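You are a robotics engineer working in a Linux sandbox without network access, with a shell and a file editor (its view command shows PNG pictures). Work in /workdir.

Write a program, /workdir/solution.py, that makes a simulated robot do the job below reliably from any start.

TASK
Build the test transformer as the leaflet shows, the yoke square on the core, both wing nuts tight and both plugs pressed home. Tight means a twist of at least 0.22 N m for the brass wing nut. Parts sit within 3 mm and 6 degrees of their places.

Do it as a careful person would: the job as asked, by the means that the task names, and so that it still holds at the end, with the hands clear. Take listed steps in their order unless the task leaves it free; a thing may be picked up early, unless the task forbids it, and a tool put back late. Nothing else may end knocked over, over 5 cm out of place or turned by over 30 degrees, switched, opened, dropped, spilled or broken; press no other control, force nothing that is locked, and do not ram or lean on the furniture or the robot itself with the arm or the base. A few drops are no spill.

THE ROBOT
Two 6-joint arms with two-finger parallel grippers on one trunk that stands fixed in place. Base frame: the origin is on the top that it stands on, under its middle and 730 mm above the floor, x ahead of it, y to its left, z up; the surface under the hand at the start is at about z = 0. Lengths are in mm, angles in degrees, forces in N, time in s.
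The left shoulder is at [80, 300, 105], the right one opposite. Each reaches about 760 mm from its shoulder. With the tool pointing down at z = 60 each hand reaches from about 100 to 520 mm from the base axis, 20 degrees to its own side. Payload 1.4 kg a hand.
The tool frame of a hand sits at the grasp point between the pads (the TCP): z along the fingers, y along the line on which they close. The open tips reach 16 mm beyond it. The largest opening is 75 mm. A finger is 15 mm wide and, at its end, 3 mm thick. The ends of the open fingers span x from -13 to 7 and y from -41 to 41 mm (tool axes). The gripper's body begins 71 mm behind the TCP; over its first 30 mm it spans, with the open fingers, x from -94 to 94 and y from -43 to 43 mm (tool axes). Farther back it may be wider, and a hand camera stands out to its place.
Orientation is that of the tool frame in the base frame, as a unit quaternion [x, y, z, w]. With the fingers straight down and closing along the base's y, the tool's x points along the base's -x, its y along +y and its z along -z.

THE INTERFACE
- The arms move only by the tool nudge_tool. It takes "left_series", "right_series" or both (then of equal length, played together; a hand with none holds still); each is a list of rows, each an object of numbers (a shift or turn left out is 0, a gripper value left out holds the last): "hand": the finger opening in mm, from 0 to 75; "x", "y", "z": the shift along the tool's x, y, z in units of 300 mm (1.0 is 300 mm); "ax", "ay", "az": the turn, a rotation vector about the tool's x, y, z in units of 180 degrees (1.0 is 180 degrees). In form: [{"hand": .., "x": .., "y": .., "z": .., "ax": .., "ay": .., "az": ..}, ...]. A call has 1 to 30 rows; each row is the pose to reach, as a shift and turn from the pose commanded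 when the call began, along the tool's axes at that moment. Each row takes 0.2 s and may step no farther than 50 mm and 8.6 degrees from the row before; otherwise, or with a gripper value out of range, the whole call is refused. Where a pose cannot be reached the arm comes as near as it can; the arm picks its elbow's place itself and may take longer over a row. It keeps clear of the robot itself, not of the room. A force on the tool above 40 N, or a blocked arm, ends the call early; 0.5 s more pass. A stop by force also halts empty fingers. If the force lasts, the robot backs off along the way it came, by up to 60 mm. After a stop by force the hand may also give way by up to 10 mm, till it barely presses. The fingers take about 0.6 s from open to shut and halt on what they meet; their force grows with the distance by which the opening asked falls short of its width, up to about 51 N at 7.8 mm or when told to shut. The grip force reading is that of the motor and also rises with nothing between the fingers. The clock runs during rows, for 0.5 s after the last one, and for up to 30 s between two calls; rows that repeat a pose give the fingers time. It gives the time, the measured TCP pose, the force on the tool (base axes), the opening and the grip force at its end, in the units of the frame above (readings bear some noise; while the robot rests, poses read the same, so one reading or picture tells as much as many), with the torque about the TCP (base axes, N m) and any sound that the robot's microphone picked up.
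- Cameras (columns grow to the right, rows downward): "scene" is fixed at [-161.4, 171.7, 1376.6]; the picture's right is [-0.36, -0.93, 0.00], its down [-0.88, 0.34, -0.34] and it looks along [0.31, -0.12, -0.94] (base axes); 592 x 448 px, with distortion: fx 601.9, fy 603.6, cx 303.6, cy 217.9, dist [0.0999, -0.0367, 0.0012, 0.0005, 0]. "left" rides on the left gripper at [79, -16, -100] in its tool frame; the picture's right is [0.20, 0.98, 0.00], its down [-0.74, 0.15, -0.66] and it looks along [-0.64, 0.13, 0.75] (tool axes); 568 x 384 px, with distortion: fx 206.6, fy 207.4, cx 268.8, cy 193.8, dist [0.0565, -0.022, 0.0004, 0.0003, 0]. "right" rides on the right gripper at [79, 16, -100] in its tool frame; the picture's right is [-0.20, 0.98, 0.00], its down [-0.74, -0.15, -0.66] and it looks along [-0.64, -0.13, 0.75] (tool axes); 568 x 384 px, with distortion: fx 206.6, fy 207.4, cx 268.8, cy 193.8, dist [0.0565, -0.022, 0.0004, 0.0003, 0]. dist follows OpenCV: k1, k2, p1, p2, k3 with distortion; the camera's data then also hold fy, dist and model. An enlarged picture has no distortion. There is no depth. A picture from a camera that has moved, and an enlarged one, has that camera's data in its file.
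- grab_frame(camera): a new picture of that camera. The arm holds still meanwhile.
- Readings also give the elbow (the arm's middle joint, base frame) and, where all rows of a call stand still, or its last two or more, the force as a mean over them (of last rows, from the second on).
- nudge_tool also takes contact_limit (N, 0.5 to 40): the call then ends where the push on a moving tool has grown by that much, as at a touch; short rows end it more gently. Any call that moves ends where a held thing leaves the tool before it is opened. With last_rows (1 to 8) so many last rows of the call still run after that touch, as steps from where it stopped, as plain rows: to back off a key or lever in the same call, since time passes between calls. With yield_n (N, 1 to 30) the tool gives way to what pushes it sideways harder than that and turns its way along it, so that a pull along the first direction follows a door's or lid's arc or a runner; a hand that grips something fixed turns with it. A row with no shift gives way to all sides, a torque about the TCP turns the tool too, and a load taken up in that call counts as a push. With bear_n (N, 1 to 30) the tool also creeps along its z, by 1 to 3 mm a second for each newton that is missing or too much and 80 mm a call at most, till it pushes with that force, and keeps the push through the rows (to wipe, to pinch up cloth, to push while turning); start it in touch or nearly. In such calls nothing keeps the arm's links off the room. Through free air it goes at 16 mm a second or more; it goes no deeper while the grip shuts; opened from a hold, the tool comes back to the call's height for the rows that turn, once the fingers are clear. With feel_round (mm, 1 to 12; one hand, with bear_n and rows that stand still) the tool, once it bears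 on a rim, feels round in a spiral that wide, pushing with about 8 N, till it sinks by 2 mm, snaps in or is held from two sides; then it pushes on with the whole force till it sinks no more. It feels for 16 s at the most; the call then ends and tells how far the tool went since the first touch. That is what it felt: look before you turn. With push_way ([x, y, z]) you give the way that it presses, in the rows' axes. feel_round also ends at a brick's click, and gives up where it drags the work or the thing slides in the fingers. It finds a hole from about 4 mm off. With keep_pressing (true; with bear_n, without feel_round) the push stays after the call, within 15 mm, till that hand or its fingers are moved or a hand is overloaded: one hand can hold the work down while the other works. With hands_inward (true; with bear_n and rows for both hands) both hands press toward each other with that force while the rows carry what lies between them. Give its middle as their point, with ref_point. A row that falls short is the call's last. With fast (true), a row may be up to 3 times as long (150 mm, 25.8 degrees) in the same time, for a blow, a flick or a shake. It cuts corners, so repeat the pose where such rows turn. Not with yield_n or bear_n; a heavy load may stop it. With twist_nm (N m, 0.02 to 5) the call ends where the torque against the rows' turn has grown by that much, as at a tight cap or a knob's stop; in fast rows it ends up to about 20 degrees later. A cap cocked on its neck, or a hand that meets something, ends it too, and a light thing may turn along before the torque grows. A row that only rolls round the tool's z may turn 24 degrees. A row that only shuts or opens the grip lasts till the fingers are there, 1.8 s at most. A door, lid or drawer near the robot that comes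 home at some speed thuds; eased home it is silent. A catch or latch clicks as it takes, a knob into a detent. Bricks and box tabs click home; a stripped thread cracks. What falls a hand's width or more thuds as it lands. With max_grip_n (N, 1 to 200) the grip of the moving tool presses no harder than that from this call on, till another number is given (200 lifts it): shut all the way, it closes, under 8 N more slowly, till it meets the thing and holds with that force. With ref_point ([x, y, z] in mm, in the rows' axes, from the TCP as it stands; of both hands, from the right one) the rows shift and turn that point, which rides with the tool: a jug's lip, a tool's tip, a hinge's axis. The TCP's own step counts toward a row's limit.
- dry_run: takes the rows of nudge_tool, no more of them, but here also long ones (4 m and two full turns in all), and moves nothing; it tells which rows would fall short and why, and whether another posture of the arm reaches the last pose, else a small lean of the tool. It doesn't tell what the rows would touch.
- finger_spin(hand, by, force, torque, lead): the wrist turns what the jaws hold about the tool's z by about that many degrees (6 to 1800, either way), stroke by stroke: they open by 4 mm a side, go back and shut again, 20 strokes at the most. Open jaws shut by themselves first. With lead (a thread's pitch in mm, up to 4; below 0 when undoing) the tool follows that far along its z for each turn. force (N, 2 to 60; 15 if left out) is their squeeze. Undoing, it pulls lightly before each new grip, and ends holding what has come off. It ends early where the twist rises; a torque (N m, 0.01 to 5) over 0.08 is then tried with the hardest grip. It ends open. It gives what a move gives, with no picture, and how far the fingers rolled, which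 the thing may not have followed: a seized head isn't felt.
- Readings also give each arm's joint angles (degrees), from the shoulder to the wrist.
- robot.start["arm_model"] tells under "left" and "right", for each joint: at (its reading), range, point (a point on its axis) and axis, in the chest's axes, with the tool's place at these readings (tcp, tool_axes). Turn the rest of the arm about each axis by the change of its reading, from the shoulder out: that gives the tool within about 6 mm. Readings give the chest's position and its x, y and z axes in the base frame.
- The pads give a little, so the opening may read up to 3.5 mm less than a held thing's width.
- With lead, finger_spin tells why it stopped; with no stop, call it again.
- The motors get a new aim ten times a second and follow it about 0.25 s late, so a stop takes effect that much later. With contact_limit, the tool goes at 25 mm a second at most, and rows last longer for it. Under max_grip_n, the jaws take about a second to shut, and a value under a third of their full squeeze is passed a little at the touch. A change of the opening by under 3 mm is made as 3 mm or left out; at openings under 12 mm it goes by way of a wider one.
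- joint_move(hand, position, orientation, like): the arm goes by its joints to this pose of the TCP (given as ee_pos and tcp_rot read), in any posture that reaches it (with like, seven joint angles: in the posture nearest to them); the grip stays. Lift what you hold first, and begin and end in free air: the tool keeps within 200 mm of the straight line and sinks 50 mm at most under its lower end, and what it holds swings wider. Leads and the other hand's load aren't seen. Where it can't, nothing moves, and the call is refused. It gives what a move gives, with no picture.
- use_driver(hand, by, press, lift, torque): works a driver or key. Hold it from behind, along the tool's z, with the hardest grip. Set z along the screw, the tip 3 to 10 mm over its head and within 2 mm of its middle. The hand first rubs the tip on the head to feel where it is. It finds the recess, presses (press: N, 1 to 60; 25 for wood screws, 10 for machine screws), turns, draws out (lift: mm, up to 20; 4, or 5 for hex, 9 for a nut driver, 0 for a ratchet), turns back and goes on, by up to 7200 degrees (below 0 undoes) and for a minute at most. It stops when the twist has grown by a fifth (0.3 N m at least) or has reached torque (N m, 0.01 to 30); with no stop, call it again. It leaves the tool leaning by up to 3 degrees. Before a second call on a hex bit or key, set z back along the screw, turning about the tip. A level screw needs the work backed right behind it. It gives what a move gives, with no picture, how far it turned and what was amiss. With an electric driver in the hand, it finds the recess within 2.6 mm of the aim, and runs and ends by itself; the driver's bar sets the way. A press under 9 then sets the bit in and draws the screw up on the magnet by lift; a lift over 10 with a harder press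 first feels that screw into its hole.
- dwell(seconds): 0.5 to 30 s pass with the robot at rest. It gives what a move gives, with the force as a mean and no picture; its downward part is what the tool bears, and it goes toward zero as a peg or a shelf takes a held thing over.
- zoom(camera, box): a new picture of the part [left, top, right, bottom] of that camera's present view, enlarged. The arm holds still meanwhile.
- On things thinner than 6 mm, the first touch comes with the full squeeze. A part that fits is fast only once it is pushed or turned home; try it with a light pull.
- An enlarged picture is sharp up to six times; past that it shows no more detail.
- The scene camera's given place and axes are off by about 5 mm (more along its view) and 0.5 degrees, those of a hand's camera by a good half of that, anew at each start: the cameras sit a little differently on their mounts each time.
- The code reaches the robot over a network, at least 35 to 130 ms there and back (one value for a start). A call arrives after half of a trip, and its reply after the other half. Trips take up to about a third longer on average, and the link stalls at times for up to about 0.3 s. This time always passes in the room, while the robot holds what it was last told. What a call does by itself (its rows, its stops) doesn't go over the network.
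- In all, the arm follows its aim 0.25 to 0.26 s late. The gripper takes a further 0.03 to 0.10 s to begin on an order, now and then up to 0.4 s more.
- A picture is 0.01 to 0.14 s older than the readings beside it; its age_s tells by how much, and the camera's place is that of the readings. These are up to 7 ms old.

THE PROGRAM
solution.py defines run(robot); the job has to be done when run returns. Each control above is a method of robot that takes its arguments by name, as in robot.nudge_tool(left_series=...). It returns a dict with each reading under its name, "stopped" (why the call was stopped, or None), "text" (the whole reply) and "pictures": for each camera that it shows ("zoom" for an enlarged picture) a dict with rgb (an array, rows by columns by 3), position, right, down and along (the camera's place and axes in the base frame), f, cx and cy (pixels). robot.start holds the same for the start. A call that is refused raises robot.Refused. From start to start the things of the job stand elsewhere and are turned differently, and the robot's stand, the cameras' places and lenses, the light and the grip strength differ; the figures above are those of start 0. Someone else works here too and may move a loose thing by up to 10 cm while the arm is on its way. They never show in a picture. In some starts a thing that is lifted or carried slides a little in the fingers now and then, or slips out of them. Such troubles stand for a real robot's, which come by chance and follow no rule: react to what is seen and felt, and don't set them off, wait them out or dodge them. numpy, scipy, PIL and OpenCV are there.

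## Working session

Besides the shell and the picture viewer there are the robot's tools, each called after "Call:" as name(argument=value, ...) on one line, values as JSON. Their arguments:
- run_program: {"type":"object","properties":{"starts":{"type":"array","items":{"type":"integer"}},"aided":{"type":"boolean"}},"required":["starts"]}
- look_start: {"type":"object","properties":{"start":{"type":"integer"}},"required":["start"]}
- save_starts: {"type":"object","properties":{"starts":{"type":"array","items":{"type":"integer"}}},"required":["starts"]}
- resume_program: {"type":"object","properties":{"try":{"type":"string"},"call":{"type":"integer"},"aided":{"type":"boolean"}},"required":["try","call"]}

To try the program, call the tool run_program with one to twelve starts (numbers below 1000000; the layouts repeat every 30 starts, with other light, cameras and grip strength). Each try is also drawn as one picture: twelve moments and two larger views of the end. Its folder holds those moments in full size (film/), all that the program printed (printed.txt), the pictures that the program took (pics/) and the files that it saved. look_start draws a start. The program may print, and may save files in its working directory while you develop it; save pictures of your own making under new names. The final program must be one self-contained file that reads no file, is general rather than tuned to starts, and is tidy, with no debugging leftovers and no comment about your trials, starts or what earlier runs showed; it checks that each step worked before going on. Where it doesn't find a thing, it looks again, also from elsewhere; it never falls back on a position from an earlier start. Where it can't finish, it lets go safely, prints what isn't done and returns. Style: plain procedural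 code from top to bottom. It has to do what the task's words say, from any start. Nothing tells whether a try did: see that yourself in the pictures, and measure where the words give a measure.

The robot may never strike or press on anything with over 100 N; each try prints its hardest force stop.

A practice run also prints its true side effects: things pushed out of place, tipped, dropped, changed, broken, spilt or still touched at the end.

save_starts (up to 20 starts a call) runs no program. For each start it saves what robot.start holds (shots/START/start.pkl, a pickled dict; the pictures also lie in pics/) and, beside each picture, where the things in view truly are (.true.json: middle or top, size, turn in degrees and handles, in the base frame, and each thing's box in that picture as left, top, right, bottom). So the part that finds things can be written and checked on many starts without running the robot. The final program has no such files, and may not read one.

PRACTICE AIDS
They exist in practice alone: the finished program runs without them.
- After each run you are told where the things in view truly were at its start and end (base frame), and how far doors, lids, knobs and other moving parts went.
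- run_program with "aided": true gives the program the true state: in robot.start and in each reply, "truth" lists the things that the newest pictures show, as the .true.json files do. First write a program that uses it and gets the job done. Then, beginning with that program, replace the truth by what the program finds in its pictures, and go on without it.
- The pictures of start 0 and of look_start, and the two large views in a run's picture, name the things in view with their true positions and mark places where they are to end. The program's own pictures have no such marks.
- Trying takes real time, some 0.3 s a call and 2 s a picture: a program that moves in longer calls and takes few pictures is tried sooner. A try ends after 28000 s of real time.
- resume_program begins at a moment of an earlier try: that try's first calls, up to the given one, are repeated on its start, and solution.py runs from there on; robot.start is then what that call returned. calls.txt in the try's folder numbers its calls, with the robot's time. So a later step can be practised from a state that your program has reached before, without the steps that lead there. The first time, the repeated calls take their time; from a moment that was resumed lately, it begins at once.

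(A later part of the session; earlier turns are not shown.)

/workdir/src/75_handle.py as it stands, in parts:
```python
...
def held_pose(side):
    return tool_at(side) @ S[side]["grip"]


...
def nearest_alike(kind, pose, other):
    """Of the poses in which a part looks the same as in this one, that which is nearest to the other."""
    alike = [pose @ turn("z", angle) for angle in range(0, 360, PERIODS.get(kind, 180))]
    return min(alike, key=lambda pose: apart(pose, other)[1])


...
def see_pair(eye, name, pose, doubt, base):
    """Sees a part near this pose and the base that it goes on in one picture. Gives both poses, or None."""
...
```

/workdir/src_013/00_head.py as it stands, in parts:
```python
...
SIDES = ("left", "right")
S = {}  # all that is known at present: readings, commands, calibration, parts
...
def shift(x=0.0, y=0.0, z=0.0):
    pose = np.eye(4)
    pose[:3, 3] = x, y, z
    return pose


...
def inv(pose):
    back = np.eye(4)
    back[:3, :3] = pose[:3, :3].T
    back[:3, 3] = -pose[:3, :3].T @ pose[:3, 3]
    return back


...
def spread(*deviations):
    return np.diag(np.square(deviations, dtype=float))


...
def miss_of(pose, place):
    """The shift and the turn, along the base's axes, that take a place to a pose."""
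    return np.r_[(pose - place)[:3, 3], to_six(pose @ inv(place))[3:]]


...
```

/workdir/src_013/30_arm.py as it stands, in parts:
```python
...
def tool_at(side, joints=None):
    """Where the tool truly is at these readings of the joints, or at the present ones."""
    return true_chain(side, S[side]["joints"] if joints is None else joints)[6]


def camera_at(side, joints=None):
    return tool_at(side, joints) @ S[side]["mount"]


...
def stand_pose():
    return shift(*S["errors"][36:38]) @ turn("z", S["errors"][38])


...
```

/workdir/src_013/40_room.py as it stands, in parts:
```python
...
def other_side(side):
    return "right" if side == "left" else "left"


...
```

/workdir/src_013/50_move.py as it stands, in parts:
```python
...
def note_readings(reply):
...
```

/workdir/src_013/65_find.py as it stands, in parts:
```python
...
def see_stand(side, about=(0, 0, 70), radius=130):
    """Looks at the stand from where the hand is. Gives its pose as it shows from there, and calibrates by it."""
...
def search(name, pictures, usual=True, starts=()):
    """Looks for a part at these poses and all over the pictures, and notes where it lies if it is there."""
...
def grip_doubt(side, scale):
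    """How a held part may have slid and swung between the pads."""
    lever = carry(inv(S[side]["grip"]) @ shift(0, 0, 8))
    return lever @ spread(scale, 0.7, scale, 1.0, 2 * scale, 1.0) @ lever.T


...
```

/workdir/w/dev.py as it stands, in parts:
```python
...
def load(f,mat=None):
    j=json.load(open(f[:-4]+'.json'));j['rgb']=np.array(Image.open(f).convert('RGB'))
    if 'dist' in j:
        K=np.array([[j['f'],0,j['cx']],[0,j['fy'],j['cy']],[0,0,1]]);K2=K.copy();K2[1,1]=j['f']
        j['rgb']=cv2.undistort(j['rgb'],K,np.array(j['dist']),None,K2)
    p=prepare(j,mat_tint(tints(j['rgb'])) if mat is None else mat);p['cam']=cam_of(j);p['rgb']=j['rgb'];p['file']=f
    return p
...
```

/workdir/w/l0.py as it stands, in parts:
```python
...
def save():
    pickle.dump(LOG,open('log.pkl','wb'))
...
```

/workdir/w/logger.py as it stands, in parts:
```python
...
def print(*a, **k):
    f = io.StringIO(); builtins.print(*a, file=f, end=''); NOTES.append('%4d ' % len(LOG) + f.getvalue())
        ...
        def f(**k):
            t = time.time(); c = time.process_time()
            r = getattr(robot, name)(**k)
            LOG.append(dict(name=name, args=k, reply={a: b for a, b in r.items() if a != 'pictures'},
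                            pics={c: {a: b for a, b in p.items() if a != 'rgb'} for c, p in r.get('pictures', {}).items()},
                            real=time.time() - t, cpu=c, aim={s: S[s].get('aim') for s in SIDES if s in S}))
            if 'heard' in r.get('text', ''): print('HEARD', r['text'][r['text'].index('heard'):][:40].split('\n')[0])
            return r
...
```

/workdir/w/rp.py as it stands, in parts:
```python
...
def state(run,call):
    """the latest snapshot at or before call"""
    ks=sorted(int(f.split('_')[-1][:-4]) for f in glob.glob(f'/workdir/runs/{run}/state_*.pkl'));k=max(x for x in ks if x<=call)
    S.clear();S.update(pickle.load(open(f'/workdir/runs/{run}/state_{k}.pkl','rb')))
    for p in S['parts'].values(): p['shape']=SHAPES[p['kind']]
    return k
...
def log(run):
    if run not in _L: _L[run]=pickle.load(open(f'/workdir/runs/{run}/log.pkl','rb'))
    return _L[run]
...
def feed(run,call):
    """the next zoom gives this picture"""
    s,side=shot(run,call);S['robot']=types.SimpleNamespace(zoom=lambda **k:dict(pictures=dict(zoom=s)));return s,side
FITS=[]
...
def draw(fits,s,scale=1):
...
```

```bash
cd /workdir && for s in 3 13; do echo == $s; awk '/PLAN bar/{f=1} /DONE bar/{f=0} f' runs/013_start$s/notes.txt | grep -E "dab|WRONG|stand met|borne" | head -44 | cut -c1-130; done; cat w/v3.py; grep -h settle runs/013_start*/printed.txt | head -4; python3 -c "
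import json;d=json.load(open('shots/0/pics/'+sorted(f for f in __import__('os').listdir('shots/0/pics') if 'true' in f)[-1]));print(str(d)[:700])"
```

```text
== 3
 188  314.6 stand met 0.83 like -0.07 seen 0.03 n 236
 189  314.6 pair stand met 0.84 like -0.05 seen 0.03 n 211
 189    dab 0 miss [ 1.03 -0.67 39.28 -0.76  0.55  0.28] height 40.4 entry 22
 191  318.5 pair stand met 0.86 like -0.03 seen 0.03 n 196
 191    dab 1 miss [ 2.25 -1.2  21.62  0.14 -1.87  0.44] height 21.9 entry 22
 193  321.4 pair stand met 0.87 like -0.10 seen 0.03 n 193
 193    dab 2 miss [-0.63 -2.14 21.44  0.39 -0.05  0.19] height 21.3 entry 22
 195  324.2 pair stand met 0.86 like -0.10 seen 0.03 n 184
 195    dab 3 miss [-1.12 -1.61 20.26 -1.19  0.42 -0.34] height 19.9 entry 22
 197  326.9 pair stand met 0.79 like -0.02 seen 0.03 n 199
 197    dab 4 miss [ 4.84  5.34 21.31  0.47 -0.25  0.08] height 22.3 entry 22
 199  329.9 pair stand met 0.86 like -0.04 seen 0.03 n 180
 199    dab 5 miss [-2.23 -3.25 21.94 -0.    0.55 -0.22] height 21.5 entry 22
 201  332.8 pair stand met 0.85 like -0.09 seen 0.03 n 184
 201    dab 6 miss [-2.33 -2.03 21.84 -0.09 -0.3  -0.08] height 21.4 entry 22
 203  335.6 pair stand met 0.85 like -0.09 seen 0.03 n 184
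 203    dab 7 miss [-2.49 -2.23 21.37 -0.42  0.29 -0.24] height 19.2 entry 22
 205  338.5 pair stand met 0.88 like -0.03 seen 0.04 n 198
 205    dab 8 miss [ 3.63  0.47 21.25  0.52 -0.11  0.09] height 19.9 entry 22
 207  341.4 pair stand met 0.88 like 0.00 seen 0.04 n 186
 207    dab 9 miss [-0.96 -0.84 21.15 -0.59  0.13  0.35] height 19.0 entry 22
 209  344.2 pair stand met 0.86 like 0.01 seen 0.04 n 195
 209    dab 10 miss [ 2.24  1.9  21.44  0.38  0.19  0.08] height 20.0 entry 22
 211  347.1 pair stand met 0.85 like -0.04 seen 0.03 n 183
 211    dab 11 miss [-1.7  -1.88 20.82 -0.81  0.27 -0.27] height 19.8 entry 22
 213  350.0 pair stand met 0.86 like -0.03 seen 0.04 n 190
 213    dab 12 miss [-0.06  0.89 21.87 -0.08 -0.1  -0.18] height 20.2 entry 22
 215  352.7 pair stand met 0.91 like 0.02 seen 0.04 n 189
 215    dab 13 miss [ 1.72 -0.45 21.85  0.08 -0.27  0.07] height 20.5 entry 22
 217  355.2 pair stand met 0.87 like -0.04 seen 0.04 n 184
 217    dab 14 miss [ 3.67  2.41 17.98 -0.17 -0.24  0.16] height 18.2 entry 22
 219  358.1 pair stand met 0.86 like -0.04 seen 0.03 n 170
 219    dab 15 miss [-3.29 -2.2  21.51  0.32  0.33  0.04] height 21.5 entry 22
 222  362.4 stand met 0.94 like 0.31 seen 0.12 n 217
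 223  362.4 pair stand met 0.91 like 0.34 seen 0.12 n 223
 223    dab 0 miss [ 0.3   1.77 20.59  0.03 -0.12 -0.27] height 20.6 entry 22
 225  365.6 pair stand met 0.94 like 0.28 seen 0.12 n 225
 225    dab 1 miss [ 1.62 -3.14 21.57 -0.28 -0.28 -0.38] height 21.6 entry 22
 227  368.1 pair stand met 0.92 like 0.31 seen 0.12 n 223
 227    dab 2 miss [-0.96 -2.49 21.73  0.15 -0.6   0.73] height 20.9 entry 22
 229  370.6 pair stand met 0.93 like 0.31 seen 0.11 n 219
 229    dab 3 miss [-2.52 -2.97 20.89 -0.76  0.23 -0.18] height 19.1 entry 22
 231  373.4 pair stand met 0.92 like 0.27 seen 0.12 n 224
 231    dab 4 miss [ 6.22  2.56 21.38  0.4  -0.43 -0.06] height 20.6 entry 22
== 13
 190  328.5 stand met 0.83 like -0.05 seen 0.04 n 199
 191  328.5 pair stand met 0.74 like -0.02 seen 0.04 n 192
 191    dab 0 miss [ 4.08  1.77 38.64 -1.01 -1.88 -1.17] height 40.2 entry 22
 193  332.6 pair stand met 0.80 like -0.07 seen 0.03 n 161
 193    dab 1 miss [ 0.71 -2.21 21.33 -0.39 -1.13 -0.06] height 20.9 entry 22
 195  335.7 pair stand met 0.82 like -0.06 seen 0.03 n 164
 195    dab 2 miss [-1.29 -2.33 21.13  0.44  2.15  0.52] height 18.8 entry 22
 197  338.7 pair stand met 0.78 like 0.03 seen 0.04 n 175
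 197    dab 3 miss [ 3.09  3.65 20.81 -0.76 -1.07 -0.47] height 20.6 entry 22
 199  341.7 pair stand met 0.84 like -0.01 seen 0.03 n 162
 199    dab 4 miss [-0.54  0.48 20.35  1.13 -0.59  1.47] height 20.9 entry 22
 201  344.6 pair stand met 0.74 like -0.04 seen 0.03 n 162
 201    dab 5 miss [-2.64 -2.78 20.61 -0.95 -0.33 -0.65] height 19.0 entry 22
 203  347.5 pair stand met 0.77 like 0.05 seen 0.04 n 176
 203    dab 6 miss [ 3.19  2.56 21.22  0.52 -0.42 -0.29] height 19.9 entry 22
 205  350.5 pair stand met 0.79 like -0.06 seen 0.03 n 165
 205    dab 7 miss [-1.77 -1.11 20.3  -1.16  0.53 -0.2 ] height 18.9 entry 22
 207  353.6 pair stand met 0.75 like 0.01 seen 0.03 n 177
 207    dab 8 miss [ 2.71  1.95 21.58  0.27 -0.43 -0.42] height 20.1 entry 22
 209  356.5 pair stand met 0.79 like -0.07 seen 0.03 n 165
 209    dab 9 miss [ 0.55 -0.45 21.53  0.28 -0.81  0.09] height 21.3 entry 22
 211  359.5 pair stand met 0.79 like -0.08 seen 0.03 n 156
 211    dab 10 miss [-1.18 -0.57 21.15  0.54  0.82  0.1 ] height 21.0 entry 22
 213  362.4 pair stand met 0.78 like -0.04 seen 0.03 n 161
 213    dab 11 miss [-1.5  -2.23 21.79  0.09 -0.92 -0.25] height 20.1 entry 22
 215  365.2 pair stand met 0.84 like -0.04 seen 0.03 n 154
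 215    dab 12 miss [-1.04 -1.45 21.63 -0.2   0.94  0.42] height 19.0 entry 22
 217  368.1 pair stand met 0.79 like 0.01 seen 0.03 n 178
 217    dab 13 miss [ 3.45  4.13 21.74 -0.15  0.61 -0.18] height 20.2 entry 22
 219  371.2 pair stand met 0.83 like -0.10 seen 0.03 n 174
 219    dab 14 miss [ 3.95  2.14 21.46 -0.35 -0.36 -0.11] height 22.0 entry 22
 221  374.3 pair stand met 0.82 like -0.12 seen 0.02 n 154
 221    dab 15 miss [-2.31 -3.68 21.96 -0.01 -0.32  0.1 ] height 21.5 entry 22
 224  379.1 stand met 0.80 like -0.03 seen 0.02 n 249
 225  379.1 pair stand met 0.80 like -0.06 seen 0.02 n 196
 225    dab 0 miss [ 0.46 -3.12 19.97  0.91 -0.39  0.09] height 21.3 entry 22
 227  382.7 pair stand met 0.82 like -0.06 seen 0.02 n 205
 227    dab 1 miss [ 6.35  0.68 20.8  -0.75 -1.24 -0.06] height 24.2 entry 22
 229  385.8 pair stand met 0.78 like 0.01 seen 0.02 n 177
 229    dab 2 miss [-1.47 -1.57 20.74 -0.88  0.11 -0.17] height 24.2 entry 22
 231  388.8 pair stand met 0.80 like -0.00 seen 0.02 n 189
 231    dab 3 miss [-3.95 -2.96 21.55  0.3   0.22 -0.01] height 21.5 entry 22
 233  392.1 pair stand met 0.83 like -0.02 seen 0.02 n 200
 233    dab 4 miss [-2.44 -2.25 21.83 -0.11  0.15 -0.16] height 19.3 entry 22
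from rp import *
import dev,time
dev.note=lambda *a,**k:None
for run,sn,calls in(('012_start0',217,range(220,232,2)),('012_start5',204,range(207,230,2))):
    state(run,sn);side='left';eye='right';S[side]['taken at']=inv(S[side]['grip']);L=log(run)
    z=[i+1 for i in range(sn,sn+10) if L[i]['name']=='zoom'][0];feed(run,z);see_stand(eye,(0,0,100),125)
    for call in calls:
        feed(run,call);FITS.clear();doubt=grip_doubt(side,1.0)+spread(2,2,2,.7,.7,.7);t=time.time()
        p=see_pair(eye,'bar',held_pose(side),doubt,'stand')
        if p: print(run,call,'%.1fs'%(time.time()-t),['%.2f/%.2f'%(f[1]['met'],f[1]['support']) for f in FITS],miss_of(p[0],p[1]@shift(0,0,146))[:3], miss_of(p[0],held_pose(side))[:3])
settle Cap()
settle Cap()
settle Cap()
settle Cap()
{'time_s': 0.0, 'things': [{'name': 'fibre spacer', 'centre': [270.0, 175.0, 14.0], 'size': [48.0, 48.0, 8.0], 'yaw': -90.0, 'tilt': 0, 'foot_top_z': [10.0, 18.0], 'box': [220, 238, 247, 264]}, {'name': 'red coil', 'centre': [358.0, 192.0, 35.0], 'size': [56.0, 72.0, 50.0], 'yaw': -65.0, 'tilt': 0, 'foot_top_z': [10.0, 60.0], 'box': [193, 196, 229, 234]}, {'name': 'fibre spacer', 'centre': [319.0, -221.0, 14.0], 'size': [48.0, 48.0, 8.0], 'yaw': 92.0, 'tilt': 0, 'foot_top_z': [10.0, 18.0], 'box': [366, 164, 393, 188]}, {'name': 'blue coil', 'centre': [422.0, -224.0, 35.0], 'size': [56.0, 72.0, 50.0], 'yaw': 139.0, 'tilt': 0, 'foot_top_z': [10.0, 60.0], 'box': [349, 120, 384, 155]}, {'name': 
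```

```bash
cd /workdir && cat w/rp.py w/show.py w/smoke.py; ls runs | tr '\n' ' '
```

```text
import sys; sys.path.insert(0,'/workdir/w')
import dev
from dev import *
import types
def state(run,call):
    """the latest snapshot at or before call"""
    ks=sorted(int(f.split('_')[-1][:-4]) for f in glob.glob(f'/workdir/runs/{run}/state_*.pkl'));k=max(x for x in ks if x<=call)
    S.clear();S.update(pickle.load(open(f'/workdir/runs/{run}/state_{k}.pkl','rb')))
    for p in S['parts'].values(): p['shape']=SHAPES[p['kind']]
    return k
_L={}
def log(run):
    if run not in _L: _L[run]=pickle.load(open(f'/workdir/runs/{run}/log.pkl','rb'))
    return _L[run]
def shot(run,call):
    L=log(run);Z=[i+1 for i,e in enumerate(L) if e['name']=='zoom'];k=next(k for k,z in enumerate(Z) if z>=call);call=Z[k]
    f=sorted(glob.glob(f'/workdir/runs/{run}/pics/*zoom.png'),key=lambda f:int(f.split('/')[-1].split('_')[0]))[k];s=dict(L[call-1]['pics']['zoom'],rgb=np.array(Image.open(f).convert('RGB')))
    last=[e['reply'] for e in L[:call] if 'left_ee_pos' in e['reply']]
    if last and 'left' in S: note_readings(last[-1])
    return s,L[call-1]['args']['camera']
def feed(run,call):
    """the next zoom gives this picture"""
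    s,side=shot(run,call);S['robot']=types.SimpleNamespace(zoom=lambda **k:dict(pictures=dict(zoom=s)));return s,side
FITS=[]
_match=dev.match
def spy(shape,pose,picture,screens,*a,**k):
    f=_match(shape,pose,picture,screens,*a,**k);FITS.append((shape,f,picture,screens,pose));return f
dev.match=spy
def draw(fits,s,scale=1):
    im=cv2.resize(s['rgb'],None,fx=scale,fy=scale,interpolation=cv2.INTER_CUBIC).copy()
    for shape,f,pic,screens,_ in fits:
        e=seen_edges(shape,f['pose'],pic,screens,gap=4,most=3000)
        if not len(e): continue
        px,n=project_edges(e,f['pose'],pic);pl,cl=find_steps(pic,px,n,2)
        for u,o in zip(px,np.abs(pl).min(1)<1): cv2.circle(im,tuple(((u+.5)*scale*8-4).astype(int)),7,(0,255,0) if o else (255,0,255),-1,cv2.LINE_AA,3)
    return im
import sys,glob,pickle
from PIL import Image,ImageDraw
cols=int(sys.argv[1]);ims=[]
for a in sys.argv[2:]:
    if not a.lstrip('-').isdigit():
        run='runs/'+a;L=pickle.load(open(run+'/log.pkl','rb'));fs=sorted(glob.glob(run+'/pics/*zoom.png'),key=lambda f:int(f.split('/')[-1].split('_')[0]));Z=[i+1 for i,e in enumerate(L) if e['name']=='zoom'];name=a;continue
    i=int(a);k=i if i<0 else next(k for k,z in enumerate(Z) if z>=i)
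    w=1278//cols;h=w*384//568
    im=Image.open(fs[k]).convert('RGB').resize((w,h));ImageDraw.Draw(im).text((3,3),name+' '+str(Z[k]),fill=(255,0,255));ims.append(im)
S=Image.new('RGB',(w*cols,h*((len(ims)+cols-1)//cols)))
for k,im in enumerate(ims): S.paste(im,(k%cols*w,k//cols*h))
S.save('/workdir/w/a.png')
# control flow, reach and clearance of the whole job with a perfect arm and perfect eyes
from t8 import *
import traceback
G=vars(dev);EV=[];TRUE={};NUT={}
def fplay(side,path,opening=None,loads=None,point=None,fast=False):
    arm=S[side]
    if leeway(np.array(path)).min()<-.5: EV.append('REACH@'+sys._getframe(1).f_code.co_name+'/'+sys._getframe(2).f_code.co_name);return 'out of reach'
    ops=np.broadcast_to(opening,len(path));who=sys._getframe(1).f_code.co_name
    for q,o in list(zip(path,ops)):
        if o is not None: fopen(side,o,0)
        if who in('travel',) or np.abs(q-arm['joints']).max()>.5:
            th=obstacles(side,[S.get('now')]);nm=['room','forearm','wrist']+[k for k,p in S['parts'].items() if p['pose'] is not None and k!=S.get('now')]
            b=hand_balls(side,round(arm['width']));T=tool_at(side,q)
            o_=other_side(side);b2=hand_balls(o_,round(S[o_]['width']));d=(norm(apply(T,b[:,:3])[:,None]-apply(tool_at(o_),b2[:,:3]))-b[:,3:]-b2[:,3]).min()
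            if d<10: EV.append('HANDS@%s %.0f'%(who,d))
            if gap(b,T,th[2:3])<0 and link_gaps(side,q[None],th[2:3])[0]>0: del th[2],nm[2]
            if arm_gap(side,q,b,th)<-1 and not(arm_gap(side,q,b,th[1:])>-1 and arm_gap(side,q,b,th)>-4.5 and who in('glide','bear_down')):
                g=[min(gap(b,T,[t]),link_gaps(side,q[None],[t])[0]) for t in th];e='HIT %s@%s'%(nm[int(np.argmin(g))] if min(g)<-1 else 'trunk',who)
                if not any(x.startswith(e) for x in EV[-3:]): EV.append(e+' %.0f'%min(g))
        arm['joints']=arm['aim']=q
    S['time']+=.5+.2*len(path);arm['moment']=np.array([0,0,.5])
def fopen(side,o,rows=3):
    arm=S[side];arm['opening']=o;arm['width']=max(o,arm['held width']-.5) if arm['holds'] else (33 if o==0 and 'nut' in S.get('now','') else o)
def fpair(eye,name,pose,doubt,base):
    if 'plug' in name and not any(S[s]['holds'] for s in SIDES):
        NUT[name]=NUT.get(name,0)+1
        if NUT[name]>1: pose=S['parts'][base]['pose']@HOME
    return pose,shift(0,0,min(pose[2,3]-120,0)*(name=='yoke'))@S['parts'][base]['pose']
def fnut(side,name,near,u=4):
    p=S['parts'][name];NUT[name]=NUT.get(name,0)+1;y=90*np.sign((inv(stand_pose())@near)[1,3])
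    p['pose']=stand_pose()@shift(0,y,160-3*min(NUT[name]-1,2))@turn('z',70*NUT[name]);return p['pose']
def ffind(name):
    p=S['parts'][name];p['pose']=shift(*(p['last']-TRUE[name][:3,3])*(1,1,0)*.85)@TRUE[name];TRUE[name]=p['pose'];return True
def fnote(what,*a):
    if what.startswith('PLAN'): EV.append('%s%s %s'%(a[0][0],'' if a[1] else '~',a[2][5:].replace(' ','')))
    elif what[:4] in('WENT','PUSH','FELL'): EV.append(what)
_tr=G['travel'];_w=G['watch']
def ftravel(side,goal,opening=None):
    r=_tr(side,goal,opening)
    if not r: EV.append('NOWAY@'+sys._getframe(1).f_code.co_name)
    return r
def fwatch(*a):
    r=_w(*a)
    if not r: EV.append('NOWATCH')
    return r
G.update(play=fplay,open_to=fopen,see_pair=fpair,see_nut=fnut,find=ffind,note=fnote,print=lambda*a:0,snap=lambda*a:0,travel=ftravel,watch=fwatch,
  see_part=lambda*a:True,see_held=lambda*a:True,see_stand=lambda*a:None)
for n in map(int,sys.argv[1:]):
    world(n);S['headroom']=95;S['error doubt']=np.eye(39);NUT.clear();t0=time.time();line='';P=S['parts']
    for k,nm in enumerate(LOOSE):
        if P[nm]['pose'] is None: P[nm]['pose']=stand_pose()@shift(-100,-200-12*k)@turn('z',n*40)@rests(P[nm]['kind'])[0][0]
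    for st in STEPS:
        if st[0]=='left nut': del P['bar'];P['stand']['shape']=SHAPES['stand with bar']
        EV.clear();S['now']=st[0];swap_twins(st[0],True);TRUE.update({k:p['pose'] for k,p in P.items()})
        try: ok=fit_part(*st)
        except Exception: traceback.print_exc();ok=False
        if not ok or any(e[0].isupper() for e in EV) or len(EV)>2 or '-v' in os.environ.get('V',''): line+=' |%s: %s'%(st[0],', '.join(EV[:12]))
        if not ok: line+=' FAILED';break
    print(n,'%.0fs sim %.0f'%(time.time()-t0,S['time']),line,flush=True)
002_start1 004_start0 005_start0 006_start0 007_start0 007_start5 007_start9 008_start1 008_start10 008_start12 008_start13 008_start17 008_start2 008_start20 008_start24 008_start3 008_start4 008_start6 008_start7 009_start0 009_start2 009_start7 010_start0 010_start2 010_start22 010_start5 010_start6 010_start8 011_start0 011_start2 011_start22 011_start5 011_start6 012_start0 012_start14 012_start19 012_start2 012_start5 012_start8 013_start1 013_start10 013_start11 013_start12 013_start13 013_start15 013_start16 013_start3 013_start4 013_start6 013_start7 013_start9 014_start0 
```

```bash
cd /workdir/w && cat > v4.py <<'E'
from rp import *
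import dev,time
dev.note=lambda *a,**k:None
dev.print=lambda *a,**k:None
ims=[]
for run,sn,calls in(('013_start3',186,range(189,212,2)),('013_start13',188,range(191,214,2))):
    state(run,sn);side=[s for s in SIDES if S[s]['holds']][0];eye=other_side(side);L=log(run)
    feed(run,calls[0]-1);see_stand(eye,(0,0,100),125)
    print(run,side,'cam',(inv(stand_pose())@camera_at(eye))[:3,3])
    for call in calls:
        s,_=feed(run,call);FITS.clear();doubt=grip_doubt(side,1.0)+spread(2,2,2,.7,.7,.7)
        p=see_pair(eye,'bar',held_pose(side),doubt,'stand')
        if p:
            sd=[np.sqrt(np.diag(np.linalg.inv(f[1]['information']+1e-3*np.eye(6))))[:3] for f in FITS]
            print(call,['%.2f/%.2f'%(f[1]['met'],f[1]['support']) for f in FITS],'stand',miss_of(p[1],stand_pose()),'bar-held',miss_of(p[0],held_pose(side)),sd[0].max().round(1),sd[1].max().round(1))
        if call==calls[4]: ims.append(draw(FITS,s,1))
Image.fromarray(np.hstack(ims)).save('a.png')
E
python3 v4.py
```

```text
013_start3 left cam [-170.85 -173.14  269.9 ]
189 ['0.75/0.84', '0.84/0.74'] stand [-0.42  0.49  0.28 -0.05 -0.03  0.2 ] bar-held [0.19 3.04 0.33 0.23 0.67 0.35] 1.9 1.7
191 ['0.77/0.89', '0.86/0.78'] stand [-0.43  0.48  0.31 -0.02 -0.02  0.19] bar-held [ 0.05  2.93  0.66  0.93 -0.57  0.31] 1.8 2.2
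193 ['0.83/0.93', '0.88/0.77'] stand [-0.43  0.43  0.29 -0.01 -0.02  0.18] bar-held [ 0.23  3.02 -0.23  2.02 -0.4   0.4 ] 1.5 2.0
195 ['0.78/0.92', '0.86/0.63'] stand [-0.44  0.71  0.25  0.03  0.    0.13] bar-held [ 0.53  3.23  0.04  1.98 -0.32  0.37] 1.7 2.4
197 ['0.85/0.92', '0.87/0.61'] stand [-0.41  0.79  0.28  0.04  0.    0.14] bar-held [-0.09  3.23  0.42  2.92 -0.5   0.37] 1.7 2.3
013_start13 left cam [-157.96 -185.55  272.89]
191 ['0.84/0.70', '0.74/0.68'] stand [-0.75  0.75  0.26  0.01 -0.02  0.18] bar-held [ 2.    2.09  1.09 -0.17 -0.6  -0.76] 1.5 1.8
193 ['0.78/0.67', '0.80/0.68'] stand [-1.09  0.51 -0.41  0.01  0.08  0.12] bar-held [ 0.93  2.7   1.48  1.14 -0.73  0.08] 1.3 2.0
195 ['0.94/0.90', '0.79/0.89'] stand [-1.    0.46 -0.33 -0.03  0.05  0.14] bar-held [0.55 3.74 0.08 2.58 1.8  0.81] 1.7 2.8
197 ['0.81/0.78', '0.78/0.58'] stand [-0.68  0.71  0.34  0.02 -0.02  0.17] bar-held [ 0.53  2.09  1.19  1.91  1.83 -1.07] 1.8 2.5
199 ['0.73/0.60', '0.84/0.89'] stand [-0.84  0.42 -0.16 -0.06  0.03  0.17] bar-held [ 0.08  2.27  2.43  2.83 -1.69  0.11] 1.2 2.5
201 ['0.87/0.93', '0.75/0.86'] stand [-0.83  0.48 -0.08 -0.03  0.03  0.15] bar-held [ 1.85  3.43 -0.53  2.73  1.27 -0.19] 1.7 2.8
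203 ['0.88/0.90', '0.77/0.60'] stand [-0.68  0.59  0.23  0.01 -0.01  0.16] bar-held [ 1.26  2.83  0.02  3.75  1.64 -0.81] 1.6 2.6
205 ['0.83/0.81', '0.79/0.73'] stand [-1.03  0.41 -0.42 -0.    0.07  0.12] bar-held [ 1.29  3.32 -0.06  3.74  1.45 -0.41] 2.0 2.1
209 ['0.78/0.78', '0.80/0.59'] stand [-0.98  0.44 -0.49 -0.02  0.07  0.12] bar-held [ 1.88  3.32  0.83  5.02  0.42 -0.88] 1.6 2.2
211 ['0.67/0.67', '0.79/0.66'] stand [-0.87  0.37 -0.41 -0.02  0.06  0.11] bar-held [ 1.46  2.22  1.34  5.69 -1.84 -1.29] 1.5 2.2
213 ['0.80/0.70', '0.76/0.53'] stand [-0.41  0.67  0.45  0.04 -0.03  0.13] bar-held [ 1.49  3.04  0.56  7.37 -0.55 -0.98] 1.4 2.7
```

View /workdir/w/a.png

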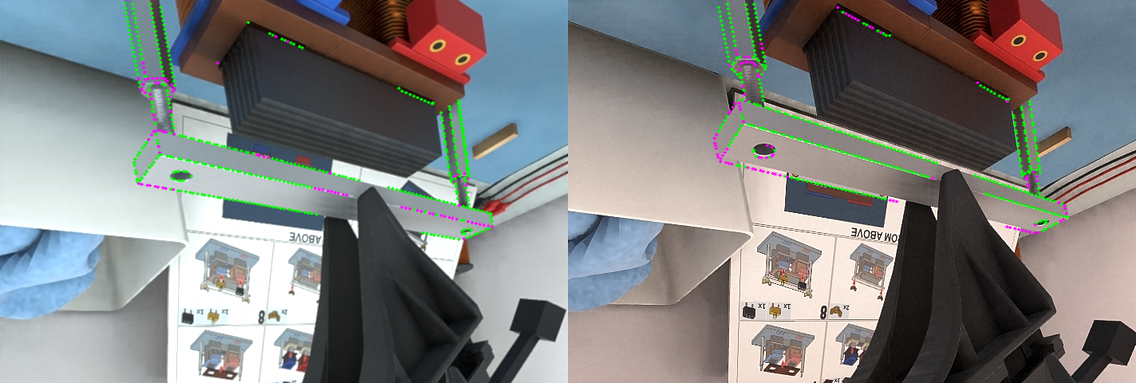

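```bash
cd /workdir/w && cat > v5.py <<'E'
from rp import *
import dev,time
for run,sn,calls in(('013_start3',186,range(190,221,2)),('013_start13',188,range(192,212,2))):
    state(run,sn);side=[s for s in SIDES if S[s]['holds']][0];L=log(run);g=S[side]['grip'];goal=stand_pose()@shift(0,0,146)
    print(run,side,'tool axes',tool_at(side)[:3,2],'site',(g@shift(0,0,6))[:3,3])
    for call in calls:
        note_readings(L[call-1]['reply']);p=tool_at(side)@g@shift(0,0,6);a=tool_at(side,L[call]['aim'][side]-S[side]['droop'])@g@shift(0,0,6)
        print(call,miss_of(nearest_alike('bar',p,goal)@shift(0,0,-6),goal),'aim-is',miss_of(a,p)[:3],S[side]['force'],S[side]['width'])
E
python3 v5.py
```

```text
013_start3 left tool axes [ 0.01 -0.51 -0.86] site [ 4.85  0.18 12.01]
190 [ 0.73 -4.21 21.73 -1.07 -1.71 -0.12] aim-is [ 0.12 -2.17  0.6 ] [ 2.6 -1.5  2.9] 20.9
192 [-1.46 -4.45 21.96 -1.94  0.77 -0.56] aim-is [ 0.52 -1.15  0.71] [ 2.5 -3.4  4.3] 20.9
194 [-0.92 -2.28 19.66 -3.51  1.67 -1.34] aim-is [ 1.   -1.43  3.55] [ 2.7 -2.5  2.1] 20.9
196 [ 0.98  0.15 21.44 -3.08  1.43 -1.27] aim-is [ 1.87 -0.57  0.01] [ 1.4 -1.5  2.4] 20.9
198 [-5.74 -7.14 22.7  -4.28  2.06 -1.53] aim-is [-1.39 -2.94  0.19] [ 2.3 -1.9  1.6] 20.9
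200 [-4.62 -5.7  23.45 -5.47  1.4  -1.53] aim-is [ 0.71 -0.37  0.12] [ 1.  -3.1  3.1] 20.9
202 [-1.84 -2.84 20.4  -6.03  1.99 -1.53] aim-is [ 1.5  -0.99  4.13] [-1.2  1.8 -1.4] 20.9
204 [ 3.39 -1.09 21.8  -6.55  1.41 -1.21] aim-is [ 1.38 -0.22 -0.  ] [ 1.8 -2.3  2.9] 20.9
206 [ 0.73 -0.73 20.96 -8.01  1.63 -0.79] aim-is [ 0.07 -1.26  2.88] [ 0.6 -0.8  0.2] 20.9
208 [ 1.98 -0.14 22.05 -8.08  1.78 -1.16] aim-is [ 1.38 -0.98  0.89] [ 1.1 -1.9  2.6] 20.9
210 [-2.49 -3.73 20.25 -9.03  1.79 -1.51] aim-is [-0.3  -2.51  3.89] [ 4.5 -3.8  4.6] 20.9
212 [-1.24 -1.75 21.73 -8.78  1.33 -1.64] aim-is [2.49 0.54 0.59] [ 1.  -0.7  3.1] 20.9
214 [ 0.51 -3.35 22.49 -9.04  1.21 -1.18] aim-is [ 0.8  -1.03  0.48] [ 2.2 -2.1  1.7] 20.9
216 [ 0.27 -2.79 20.64 -9.55  1.37 -1.23] aim-is [ 0.49 -0.83  3.48] [ 4.2 -5.9  5. ] 20.9
218 [-7.   -7.04 22.67 -9.3   1.95 -1.3 ] aim-is [ 0.37 -2.17  3.21] [-0.6  2.2 -0.7] 20.9
220 [ -3.23  -3.26  22.89 -10.16   1.51  -1.7 ] aim-is [ 1.26 -1.59  1.86] [-2.3  0.9 -1.3] 20.9
013_start13 left tool axes [-0.02 -0.35 -0.94] site [ 3.36  0.13 12.67]
192 [-1.19 -2.42 19.35 -0.85 -0.07  0.9 ] aim-is [-2.57 -1.58 -0.5 ] [ 1.9 -2.   3.3] 21.0
194 [-0.72 -0.28 18.92 -1.37  0.82  1.11] aim-is [-0.93 -0.22 -1.28] [ 2.1 -2.   3.9] 21.0
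196 [ 1.95  2.81 19.75 -2.99 -2.86  0.11] aim-is [ 0.07 -0.34 -2.16] [ 2.3 -1.4  3. ] 21.0
198 [-1.64 -2.15 18.85 -2.52 -2.6   0.54] aim-is [-0.41 -0.36 -0.15] [ 1.8 -1.7  2.2] 21.0
200 [-0.92 -2.28 18.21 -4.72 -1.82 -1.88] aim-is [-0.16 -1.96  0.6 ] [ 1.8 -3.   2.3] 21.0
202 [ 3.49  1.19 19.83 -4.57 -1.73 -1.56] aim-is [-0.3  -0.8  -2.38] [ 4.7 -5.   6.6] 21.0
204 [-0.72 -1.36 17.69 -6.07 -0.73 -1.5 ] aim-is [-0.34 -1.88  1.17] [ 1.8 -2.8  2. ] 21.0
206 [ 2.25 -0.08 19.69 -5.3  -1.8  -1.44] aim-is [-0.38 -1.39 -2.57] [ 1.6 -1.2  4.6] 21.0
208 [-1.44 -4.57 19.73 -6.09 -1.4  -0.81] aim-is [-1.95 -1.6  -1.41] [ 2.9 -1.5  2.8] 21.0
210 [-3.18 -4.66 19.9  -6.97 -0.06 -0.83] aim-is [-0.76 -1.89 -1.39] [ 3.4 -3.2  5.6] 21.0
```

```bash
cd /workdir && python3 - <<'E'
import glob,re,collections
D=collections.defaultdict(list)
for f in sorted(glob.glob('runs/013_*/notes.txt')+glob.glob('runs/012_*/notes.txt')):
    cur=None
    for l in open(f):
        m=re.search(r'SNAP over (.*) t ',l)
        if m: cur=m.group(1)
        m=re.search(r'dab 0 miss \[(.*)\] height (\S+) entry (\S+)',l)
        if m and cur:
            v=list(map(float,m.group(1).split()));D[cur.replace('left ','').replace('right ','').replace('red ','').replace('blue ','')].append(round(v[2]-float(m.group(3))-12,1));cur=None
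for k,v in D.items(): print(k,v)
E
```

```text
spacer [1.2, -0.4, -0.8, -0.7, 0.6, 0.5, 0.4, 1.9, 1.3, -0.6, -0.8, 0.4, -1.2, 0.5, 0.8, -0.3, 0.3, 1.0, 0.3, 1.0, -0.7, -5.0, 2.3, 1.8, 0.5, -0.2, 1.5, 2.0, 0.2, 1.7, 2.0, 1.2, -0.6, 0.1, -0.0, 0.8, 0.4]
coil [-3.1, -0.0, -1.9, -0.5, -0.0, -0.4, 1.0, -1.3, 2.4, -0.2, -7.0, -2.5, -1.5, 0.4, -0.2, -1.7, -5.1, -4.4, -0.5, -1.1, 4.1, -3.0, -9.2, 2.0, 1.1, -0.5, -2.1, 2.0, -2.2, 2.0, -2.6, 2.6, 0.7, -3.2]
plate [1.7, 2.1, 0.5, 1.2, 0.5, 1.4, 1.6, 0.1, 0.6, 0.8, 0.9, -1.0, 2.0, 0.9, 1.6, 1.4, 2.7, 0.2]
yoke [-0.3, -0.8, 0.4, 1.8, 0.7, 0.3, 0.1, 0.9, -1.0, 0.8, -1.3, -1.0, -4.5, -0.4, 0.8, 0.9, 0.3]
bar [4.7, 4.7, 4.2, 5.2, 6.0, 4.7, 0.5, 4.8, 4.6, 4.6, 1.6, 4.8, 7.1, 4.6, 3.9, 3.2, 4.3, 4.6, 4.7, 5.3, 4.3, -0.5, 7.1, 5.6, 8.4, 5.4]
nut [-1.4, 0.9, 0.5, -3.9, -1.9, 3.8, 2.4, -0.9, -11.1, -10.5, 2.8, -5.8, -11.6, 0.6, 4.4, -8.5, -0.4, -0.9, 1.2, -1.2, -1.8]
bridging plug [0.7, 1.9, 1.2, -4.9, 1.7, -2.4, 0.0, 2.2, 3.4]
lamp plug [-4.5, -3.5, -0.2, -2.1, -11.0, 0.1, 2.2, 3.6, -0.1, -4.2]
```

```bash
cd /workdir && for s in 13 7; do echo == $s; awk '/DONE bar/{f=1} f' runs/013_start$s/notes.txt | grep -vE "pair|SNAP|borne|at part|moved in|twist|nut on stud|press |pushed in|stand met|nut at" | head -64 | cut -c1-120; done
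```

```text
== 13
 466  746.7 DONE bar
 466    sits? left nut [ -79.22 -153.37 -142.91   16.76  -86.34  -12.31]
 466  746.7 PLAN left nut right False tilt 48 > 60 width 11 to [ 329.36 -174.92   16.29]
 469  754.2 search left nut met 0.80 like 0.89 seen 1.00 n 103
 469    elsewhere (np.float64(10.966282570895661), np.float64(37.899854444903944))
 469  754.2 WENT WRONG pick left nut
 469    sits? left nut [ -74.57 -153.65 -142.34  -10.34  -90.16   19.47]
 469    sits? left nut [  74.4  -435.06 -143.29  -86.15   40.66   69.94]
 469  754.2 PLAN left nut right False tilt 20 > 60 width 11 to [ 404.6  -209.4    15.74]
 471  762.3 search left nut met 0.78 like 0.87 seen 0.99 n 129
 473  766.4 see left nut met 0.78 like 0.89 seen 0.74 n 153
 475    closed left nut 12.2 of 11
 477  771.6 held left nut met 0.35 like 0.83 seen 0.57 n 98
 477  771.6 held left nut met 0.37 like 0.78 seen 0.48 n 93
 477  771.6 WENT WRONG pick left nut
 478  771.6 held left nut met 0.42 like 0.82 seen 0.59 n 86
 478  771.6 held left nut met 0.42 like 0.73 seen 0.48 n 72
 480  774.1 held left nut met 0.37 like 0.74 seen 0.57 n 92
 480  774.1 held left nut met 0.44 like 0.75 seen 0.61 n 94
 484    sits? left nut [  73.47 -437.68 -143.1   -40.64  -89.35  -68.29]
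 484  780.8 PLAN left nut right False tilt 45 > 63 width 11 to [ 404.6  -209.4    15.74]
 486  783.3 search left nut
 486  783.3 WENT WRONG pick left nut
 488  790.2 search left nut
 490  794.5 search left nut met 0.56 like 0.71 seen 1.00 n 48
 490    sits? left nut [  66.34 -425.71 -143.12  -88.5    43.59   67.6 ]
 490  794.5 PLAN left nut right False tilt 19 > 60 width 11 to [ 404.6  -209.4    15.74]
 492  801.0 search left nut
 492  801.0 WENT WRONG pick left nut
 494  806.7 search left nut met 0.63 like 0.57 seen 1.00 n 43
 494    sits? left nut [  63.69 -418.11 -150.76   -0.15   -0.66  -37.46]
 494  806.7 PLAN left nut right True tilt 31 > 30 width 34 to [292.54  89.83 160.5 ]
 496  814.6 search left nut
 496  814.6 WENT WRONG pick left nut
 498  820.3 search left nut met 0.69 like 0.75 seen 1.00 n 49
 498    sits? left nut [  64.25 -426.09 -142.94  -71.39  -61.54  -47.47]
 498  820.3 PLAN left nut right False tilt 6 > 63 width 11 to [ 404.6  -209.4    15.74]
 500  827.6 search left nut
 500  827.6 WENT WRONG pick left nut
 502  833.5 search left nut met 0.64 like 0.53 seen 1.00 n 39
 502    sits? left nut [  63.32 -418.05 -150.34    0.25    0.38  -84.53]
 504  840.0 search left nut
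 506  844.0 search left nut
 508  847.8 search left nut
 510  851.9 search left nut
 537  894.1 search holder met 0.73 like 0.76 seen 1.00 n 145
 537  894.1 search lamp plug met 0.77 like 0.89 seen 0.79 n 47
 537  894.1 search bridging plug met 0.87 like 0.83 seen 1.00 n 47
 537  894.1 search left nut met 0.92 like 0.84 seen 1.00 n 61
 537  894.1 search right nut met 0.74 like 0.84 seen 1.00 n 50
 537    sits? left nut [ -78.73 -154.03 -142.9   -11.26  -89.95   18.39]
 539  919.1 search left nut met 0.80 like 0.81 seen 1.00 n 127
 540  928.6 PUSH left nut [-19.93 -74.38   0.  ]
 547  941.3 search left nut met 1.00 like 0.83 seen 1.00 n 49
 547    sits? left nut [ -94.44 -208.87 -143.89   17.36  -88.07  -13.43]
 547  941.3 PLAN left nut left False tilt 6 > 63 width 11 to [ 229.69 -210.66   15.74]
 550  957.0 search left nut met 0.85 like 0.89 seen 1.00 n 114
 552  960.8 see left nut met 0.80 like 0.92 seen 0.90 n 182
 554    closed left nut 10.2 of 11
 556  965.8 held left nut met 0.82 like 0.91 seen 0.67 n 115
 558  971.2 held left nut met 0.80 like 0.88 seen 0.67 n 116
 563    sits? left nut [ -62.96 -300.44 -150.5     0.      0.    -75.39]
 563  979.3 PLAN left nut right True tilt 25 > 25 width 34 to [292.65  89.78 160.5 ]
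 566  991.2 search left nut met 0.87 like 0.90 seen 1.00 n 131
== 7
 250  455.9 DONE bar
 250    sits? bridging plug [  77.97 -324.07  -93.2    -0.8     1.74   12.17]
 250  455.9 PLAN bridging plug right True tilt 29 > 30 width 13 to [267.83 144.48 119.  ]
 253  463.0 search bridging plug met 0.84 like 0.77 seen 1.00 n 114
 253    elsewhere (np.float64(53.63010023850207), np.float64(87.94065250606323))
 253  463.0 WENT WRONG pick bridging plug
 253    sits? bridging plug [  97.36 -325.83 -104.34   -6.38   89.57    7.87]
 253  463.0 PLAN bridging plug right False tilt 5 > 5 width 32 to [ 415.51 -112.1    16.5 ]
 255  470.8 search bridging plug met 0.86 like 0.87 seen 1.00 n 117
 257  474.6 see bridging plug met 0.96 like 0.88 seen 1.00 n 189
 259    closed bridging plug 31.0 of 32
 261  479.1 held bridging plug met 0.93 like 0.91 seen 0.96 n 164
 263  482.6 held bridging plug met 0.90 like 0.86 seen 0.96 n 164
 267    sits? bridging plug [ 147.68 -256.58 -102.5   -69.45   69.02   69.02]
 267  488.4 PLAN bridging plug left True tilt 35 > 55 width 32 to [267.83 144.48 119.  ]
 270  498.4 search bridging plug met 0.95 like 0.78 seen 1.00 n 91
 272  501.5 see bridging plug met 0.86 like 0.83 seen 1.00 n 149
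 274    closed bridging plug 31.0 of 32
 276  506.3 held bridging plug met 0.88 like 0.85 seen 0.96 n 100
 278  512.0 held bridging plug met 0.98 like 0.71 seen 0.95 n 103
 280    dab 0 miss [ 0.39  0.66 22.19 -0.45  0.21 -1.17] height 22.3 entry 8
 282    dab 1 miss [-0.74  0.52  7.95  0.09 -0.58  0.48] height 6.7 entry 8
 284    dab 2 miss [ 0.15  0.36  7.92  0.08 -1.19 -0.41] height 7.1 entry 8
 286    dab 3 miss [ 0.34 -0.21  7.94 -0.22 -0.16 -0.29] height 7.5 entry 8
 288    dab 4 miss [ 0.81 -0.09  7.99  0.02 -0.14  0.1 ] height 7.9 entry 8
 290    dab 5 miss [-0.11 -0.62  7.73 -1.05  0.56  0.25] height 7.2 entry 8
 292    dab 6 miss [-0.09 -0.62  7.96  0.08 -0.44 -0.46] height 7.4 entry 8
 294    dab 7 miss [ 0.56 -0.25  7.99  0.04 -0.04  0.21] height 7.6 entry 8
 296    dab 8 miss [ 1.72  0.24  7.97  0.05 -0.34  0.41] height 8.8 entry 8
 298    dab 9 miss [ 2.53  0.71  7.93 -0.17 -0.5   0.4 ] height 9.7 entry 8
 300    dab 10 miss [-0.27  1.92  7.9  -0.39  0.16  0.04] height 10.2 entry 8
 302    dab 11 miss [-1.7  -0.94  7.88  0.06  1.79 -0.24] height 9.9 entry 8
 304    dab 12 miss [-2.06  0.6   7.96  0.03 -0.51  0.1 ] height 6.9 entry 8
 306    dab 13 miss [-2.26 -0.43  7.82  0.63  0.71 -0.19] height 5.8 entry 8
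 308    dab 14 miss [ 0.45 -0.22  7.6   0.8  -3.9  -0.45] height 8.9 entry 8
 317    plug stands [-0.54 -0.26  9.52 -0.52  0.09  0.07]
 319  559.9 see bridging plug met 0.98 like 0.85 seen 0.98 n 123
 326    proud 4.183854425697476
 326    plug stands [ 0.53  0.42  4.18 -0.38  0.67 -0.24]
 328  568.9 see bridging plug met 0.93 like 0.91 seen 0.95 n 123
 334 HEARD heard: snap
 337    proud -1.141057095983541
 337    plug stands [ 1.17  0.45 -1.14 -0.32  0.83 -0.27]
 339  580.1 see bridging plug met 0.90 like 0.90 seen 0.93 n 87
 349    proud -1.39588944095658
 349    sits? bridging plug [ 1.56  0.38 -1.4  -0.62  1.84 -0.63]
 349  591.2 DONE bridging plug
 349    sits? lamp plug [ 113.37 -353.79 -102.63    0.31  -89.97   -0.27]
 349  591.2 PLAN lamp plug right True tilt 45 > 45 width 32 to [268.25  60.44 119.  ]
 352  597.4 search lamp plug met 0.71 like 0.91 seen 0.98 n 146
 354  601.8 see lamp plug met 0.75 like 0.89 seen 0.80 n 157
 356    closed lamp plug 31.0 of 32
 358  606.5 held lamp plug met 0.84 like 0.80 seen 0.95 n 164
 360  613.4 held lamp plug met 0.84 like 0.84 seen 0.95 n 167
 362    dab 0 miss [-1.71 -1.39 19.94 -0.33 -0.1   0.48] height 20.0 entry 8
 364    dab 1 miss [-0.84 -0.22  7.97  0.14  0.02  0.15] height 5.0 entry 8
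 366    dab 2 miss [-0.42  0.22  4.05 -0.76 -0.73  0.01] height 4.3 entry 8
 375    plug stands [-0.49  0.36 10.89  0.15 -0.3  -0.27]
 377  633.3 see lamp plug met 0.83 like 0.90 seen 0.98 n 173
 384    proud 6.0287844767507295
 384    plug stands [-0.21 -0.38  6.03  0.53  0.18  0.22]
 386  642.1 see lamp plug met 0.83 like 0.91 seen 0.95 n 164
 392 HEARD heard: snap
 395    proud 0.8198466394625754
```

```bash
cd /workdir && python3 - <<'E'
import glob,re
for f in sorted(glob.glob('runs/013_*/notes.txt')+glob.glob('runs/012_*/notes.txt')):
    line='';last=''
    for l in open(f):
        m=re.search(r'dab (\d+) miss \[(.*)\] height (\S+) entry 8$',l.strip())
        if m: v=list(map(float,m.group(2).split()));last='d%s (%.1f %.1f) h%s:'%(m.group(1),v[0],v[1],m.group(3))
        m=re.search(r'pushed in (\d+) \[([^]]*)\].*read (\S+)',l)
        if m:
            if m.group(1)=='4': line+='\n   '+last
            line+=' %s:%.1f/%s'%(m.group(1),float(m.group(2).split()[2]),m.group(3))
        m=re.search(r'plug stands \[(.*)\]',l)
        if m: line+=' S%.1f'%float(m.group(1).split()[2])
        m=re.search(r' press (\d+)',l)
        if m: lp=m.group(1)
        if 'snap' in l and 'HEARD' in l: line+=' SNAP(after %s)'%lp
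        if 'STOPPED' in l and line: line+=' STOP'
    if line: print(f[5:-10],line)
E
python3 w/show.py 4 013_start13 469 471 473 477 478 480 486 490 492 496 500 502
```

```text
013_start1 
   d4 (0.8 -0.6) h3.7: 4:3.2/2.7 8:1.2/0.5 S13.3 S3.7 SNAP(after 14) S-1.5 S-3.5 STOP S0.3 STOP S0.6 S-1.0 S-1.5
   d4 (-0.2 -0.1) h4.0: 4:3.0/2.8 8:-0.4/-1.9 S7.8 S4.6 SNAP(after 14) S0.1 STOP
013_start10 
   d5 (-0.5 -0.1) h6.7: 4:4.0/4.9 8:1.4/1.8 S10.2 S5.7 S0.5 SNAP(after 11) S-0.6 STOP S-1.3 STOP
   d2 (-0.2 -2.0) h3.7: 4:2.6/2.3 8:0.0/0.2 S11.5 S5.8 S4.7 SNAP(after 22) S0.8 STOP STOP
013_start11 
   d2 (-0.1 1.4) h3.5: 4:2.9/2.6 8:0.6/0.6 S9.5 S5.6 SNAP(after 19) S-0.4
   d2 (-0.1 0.6) h3.0: 4:2.3/2.2 8:-0.2/-0.3 S8.2 S5.6 SNAP(after 19) S1.2 S0.1 STOP
013_start12 
   d2 (-0.2 -0.8) h3.8: 4:2.5/2.2 8:-1.0/-0.7 S5.7
   d2 (-0.4 -0.4) h4.4: 4:3.0/3.1 8:0.4/0.2 S11.8 S6.7 S4.7 SNAP(after 22) S0.2 STOP STOP STOP STOP
013_start4 
   d5 (-0.1 -0.8) h4.3: 4:3.7/2.9 8:2.1/0.4 12:-3.2/-4.3 S5.8 S5.5 SNAP(after 24) S0.9 S-1.3 STOP S-3.8 STOP S-4.2 S-1.5
   d2 (-0.3 -0.1) h4.4: 4:3.1/3.2 8:-0.3/-0.4 S8.1 S5.5 S5.9 SNAP(after 28) S0.2 STOP
013_start6 
   d4 (0.1 2.0) h3.9: 4:3.0/2.5 8:1.7/0.3 12:-3.0/-4.6 S6.0 S5.1 SNAP(after 19) S-0.7 STOP STOP STOP STOP STOP STOP
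   d4 (-0.2 -0.1) h4.6: 4:4.2/7.3 8:-0.9/2.2 S8.4 S5.1 SNAP(after 19) S0.8
013_start7 
   d14 (0.5 -0.2) h8.9: 4:6.3/4.9 8:1.5/-0.3 S9.5 S4.2 SNAP(after 19) S-1.1
   d2 (-0.4 0.2) h4.3: 4:3.2/3.0 8:1.1/1.1 S10.9 S6.0 SNAP(after 19) S0.8 STOP
013_start9 
   d3 (0.6 -0.1) h4.4: 4:3.6/3.2 8:-0.9/-2.3 S5.5 S4.3 SNAP(after 19) S-0.6 S-1.4 STOP S-2.9 STOP
   d2 (-0.5 0.2) h2.6: 4:1.4/1.6 S10.2 S5.2 SNAP(after 14) S-0.0 STOP STOP
```

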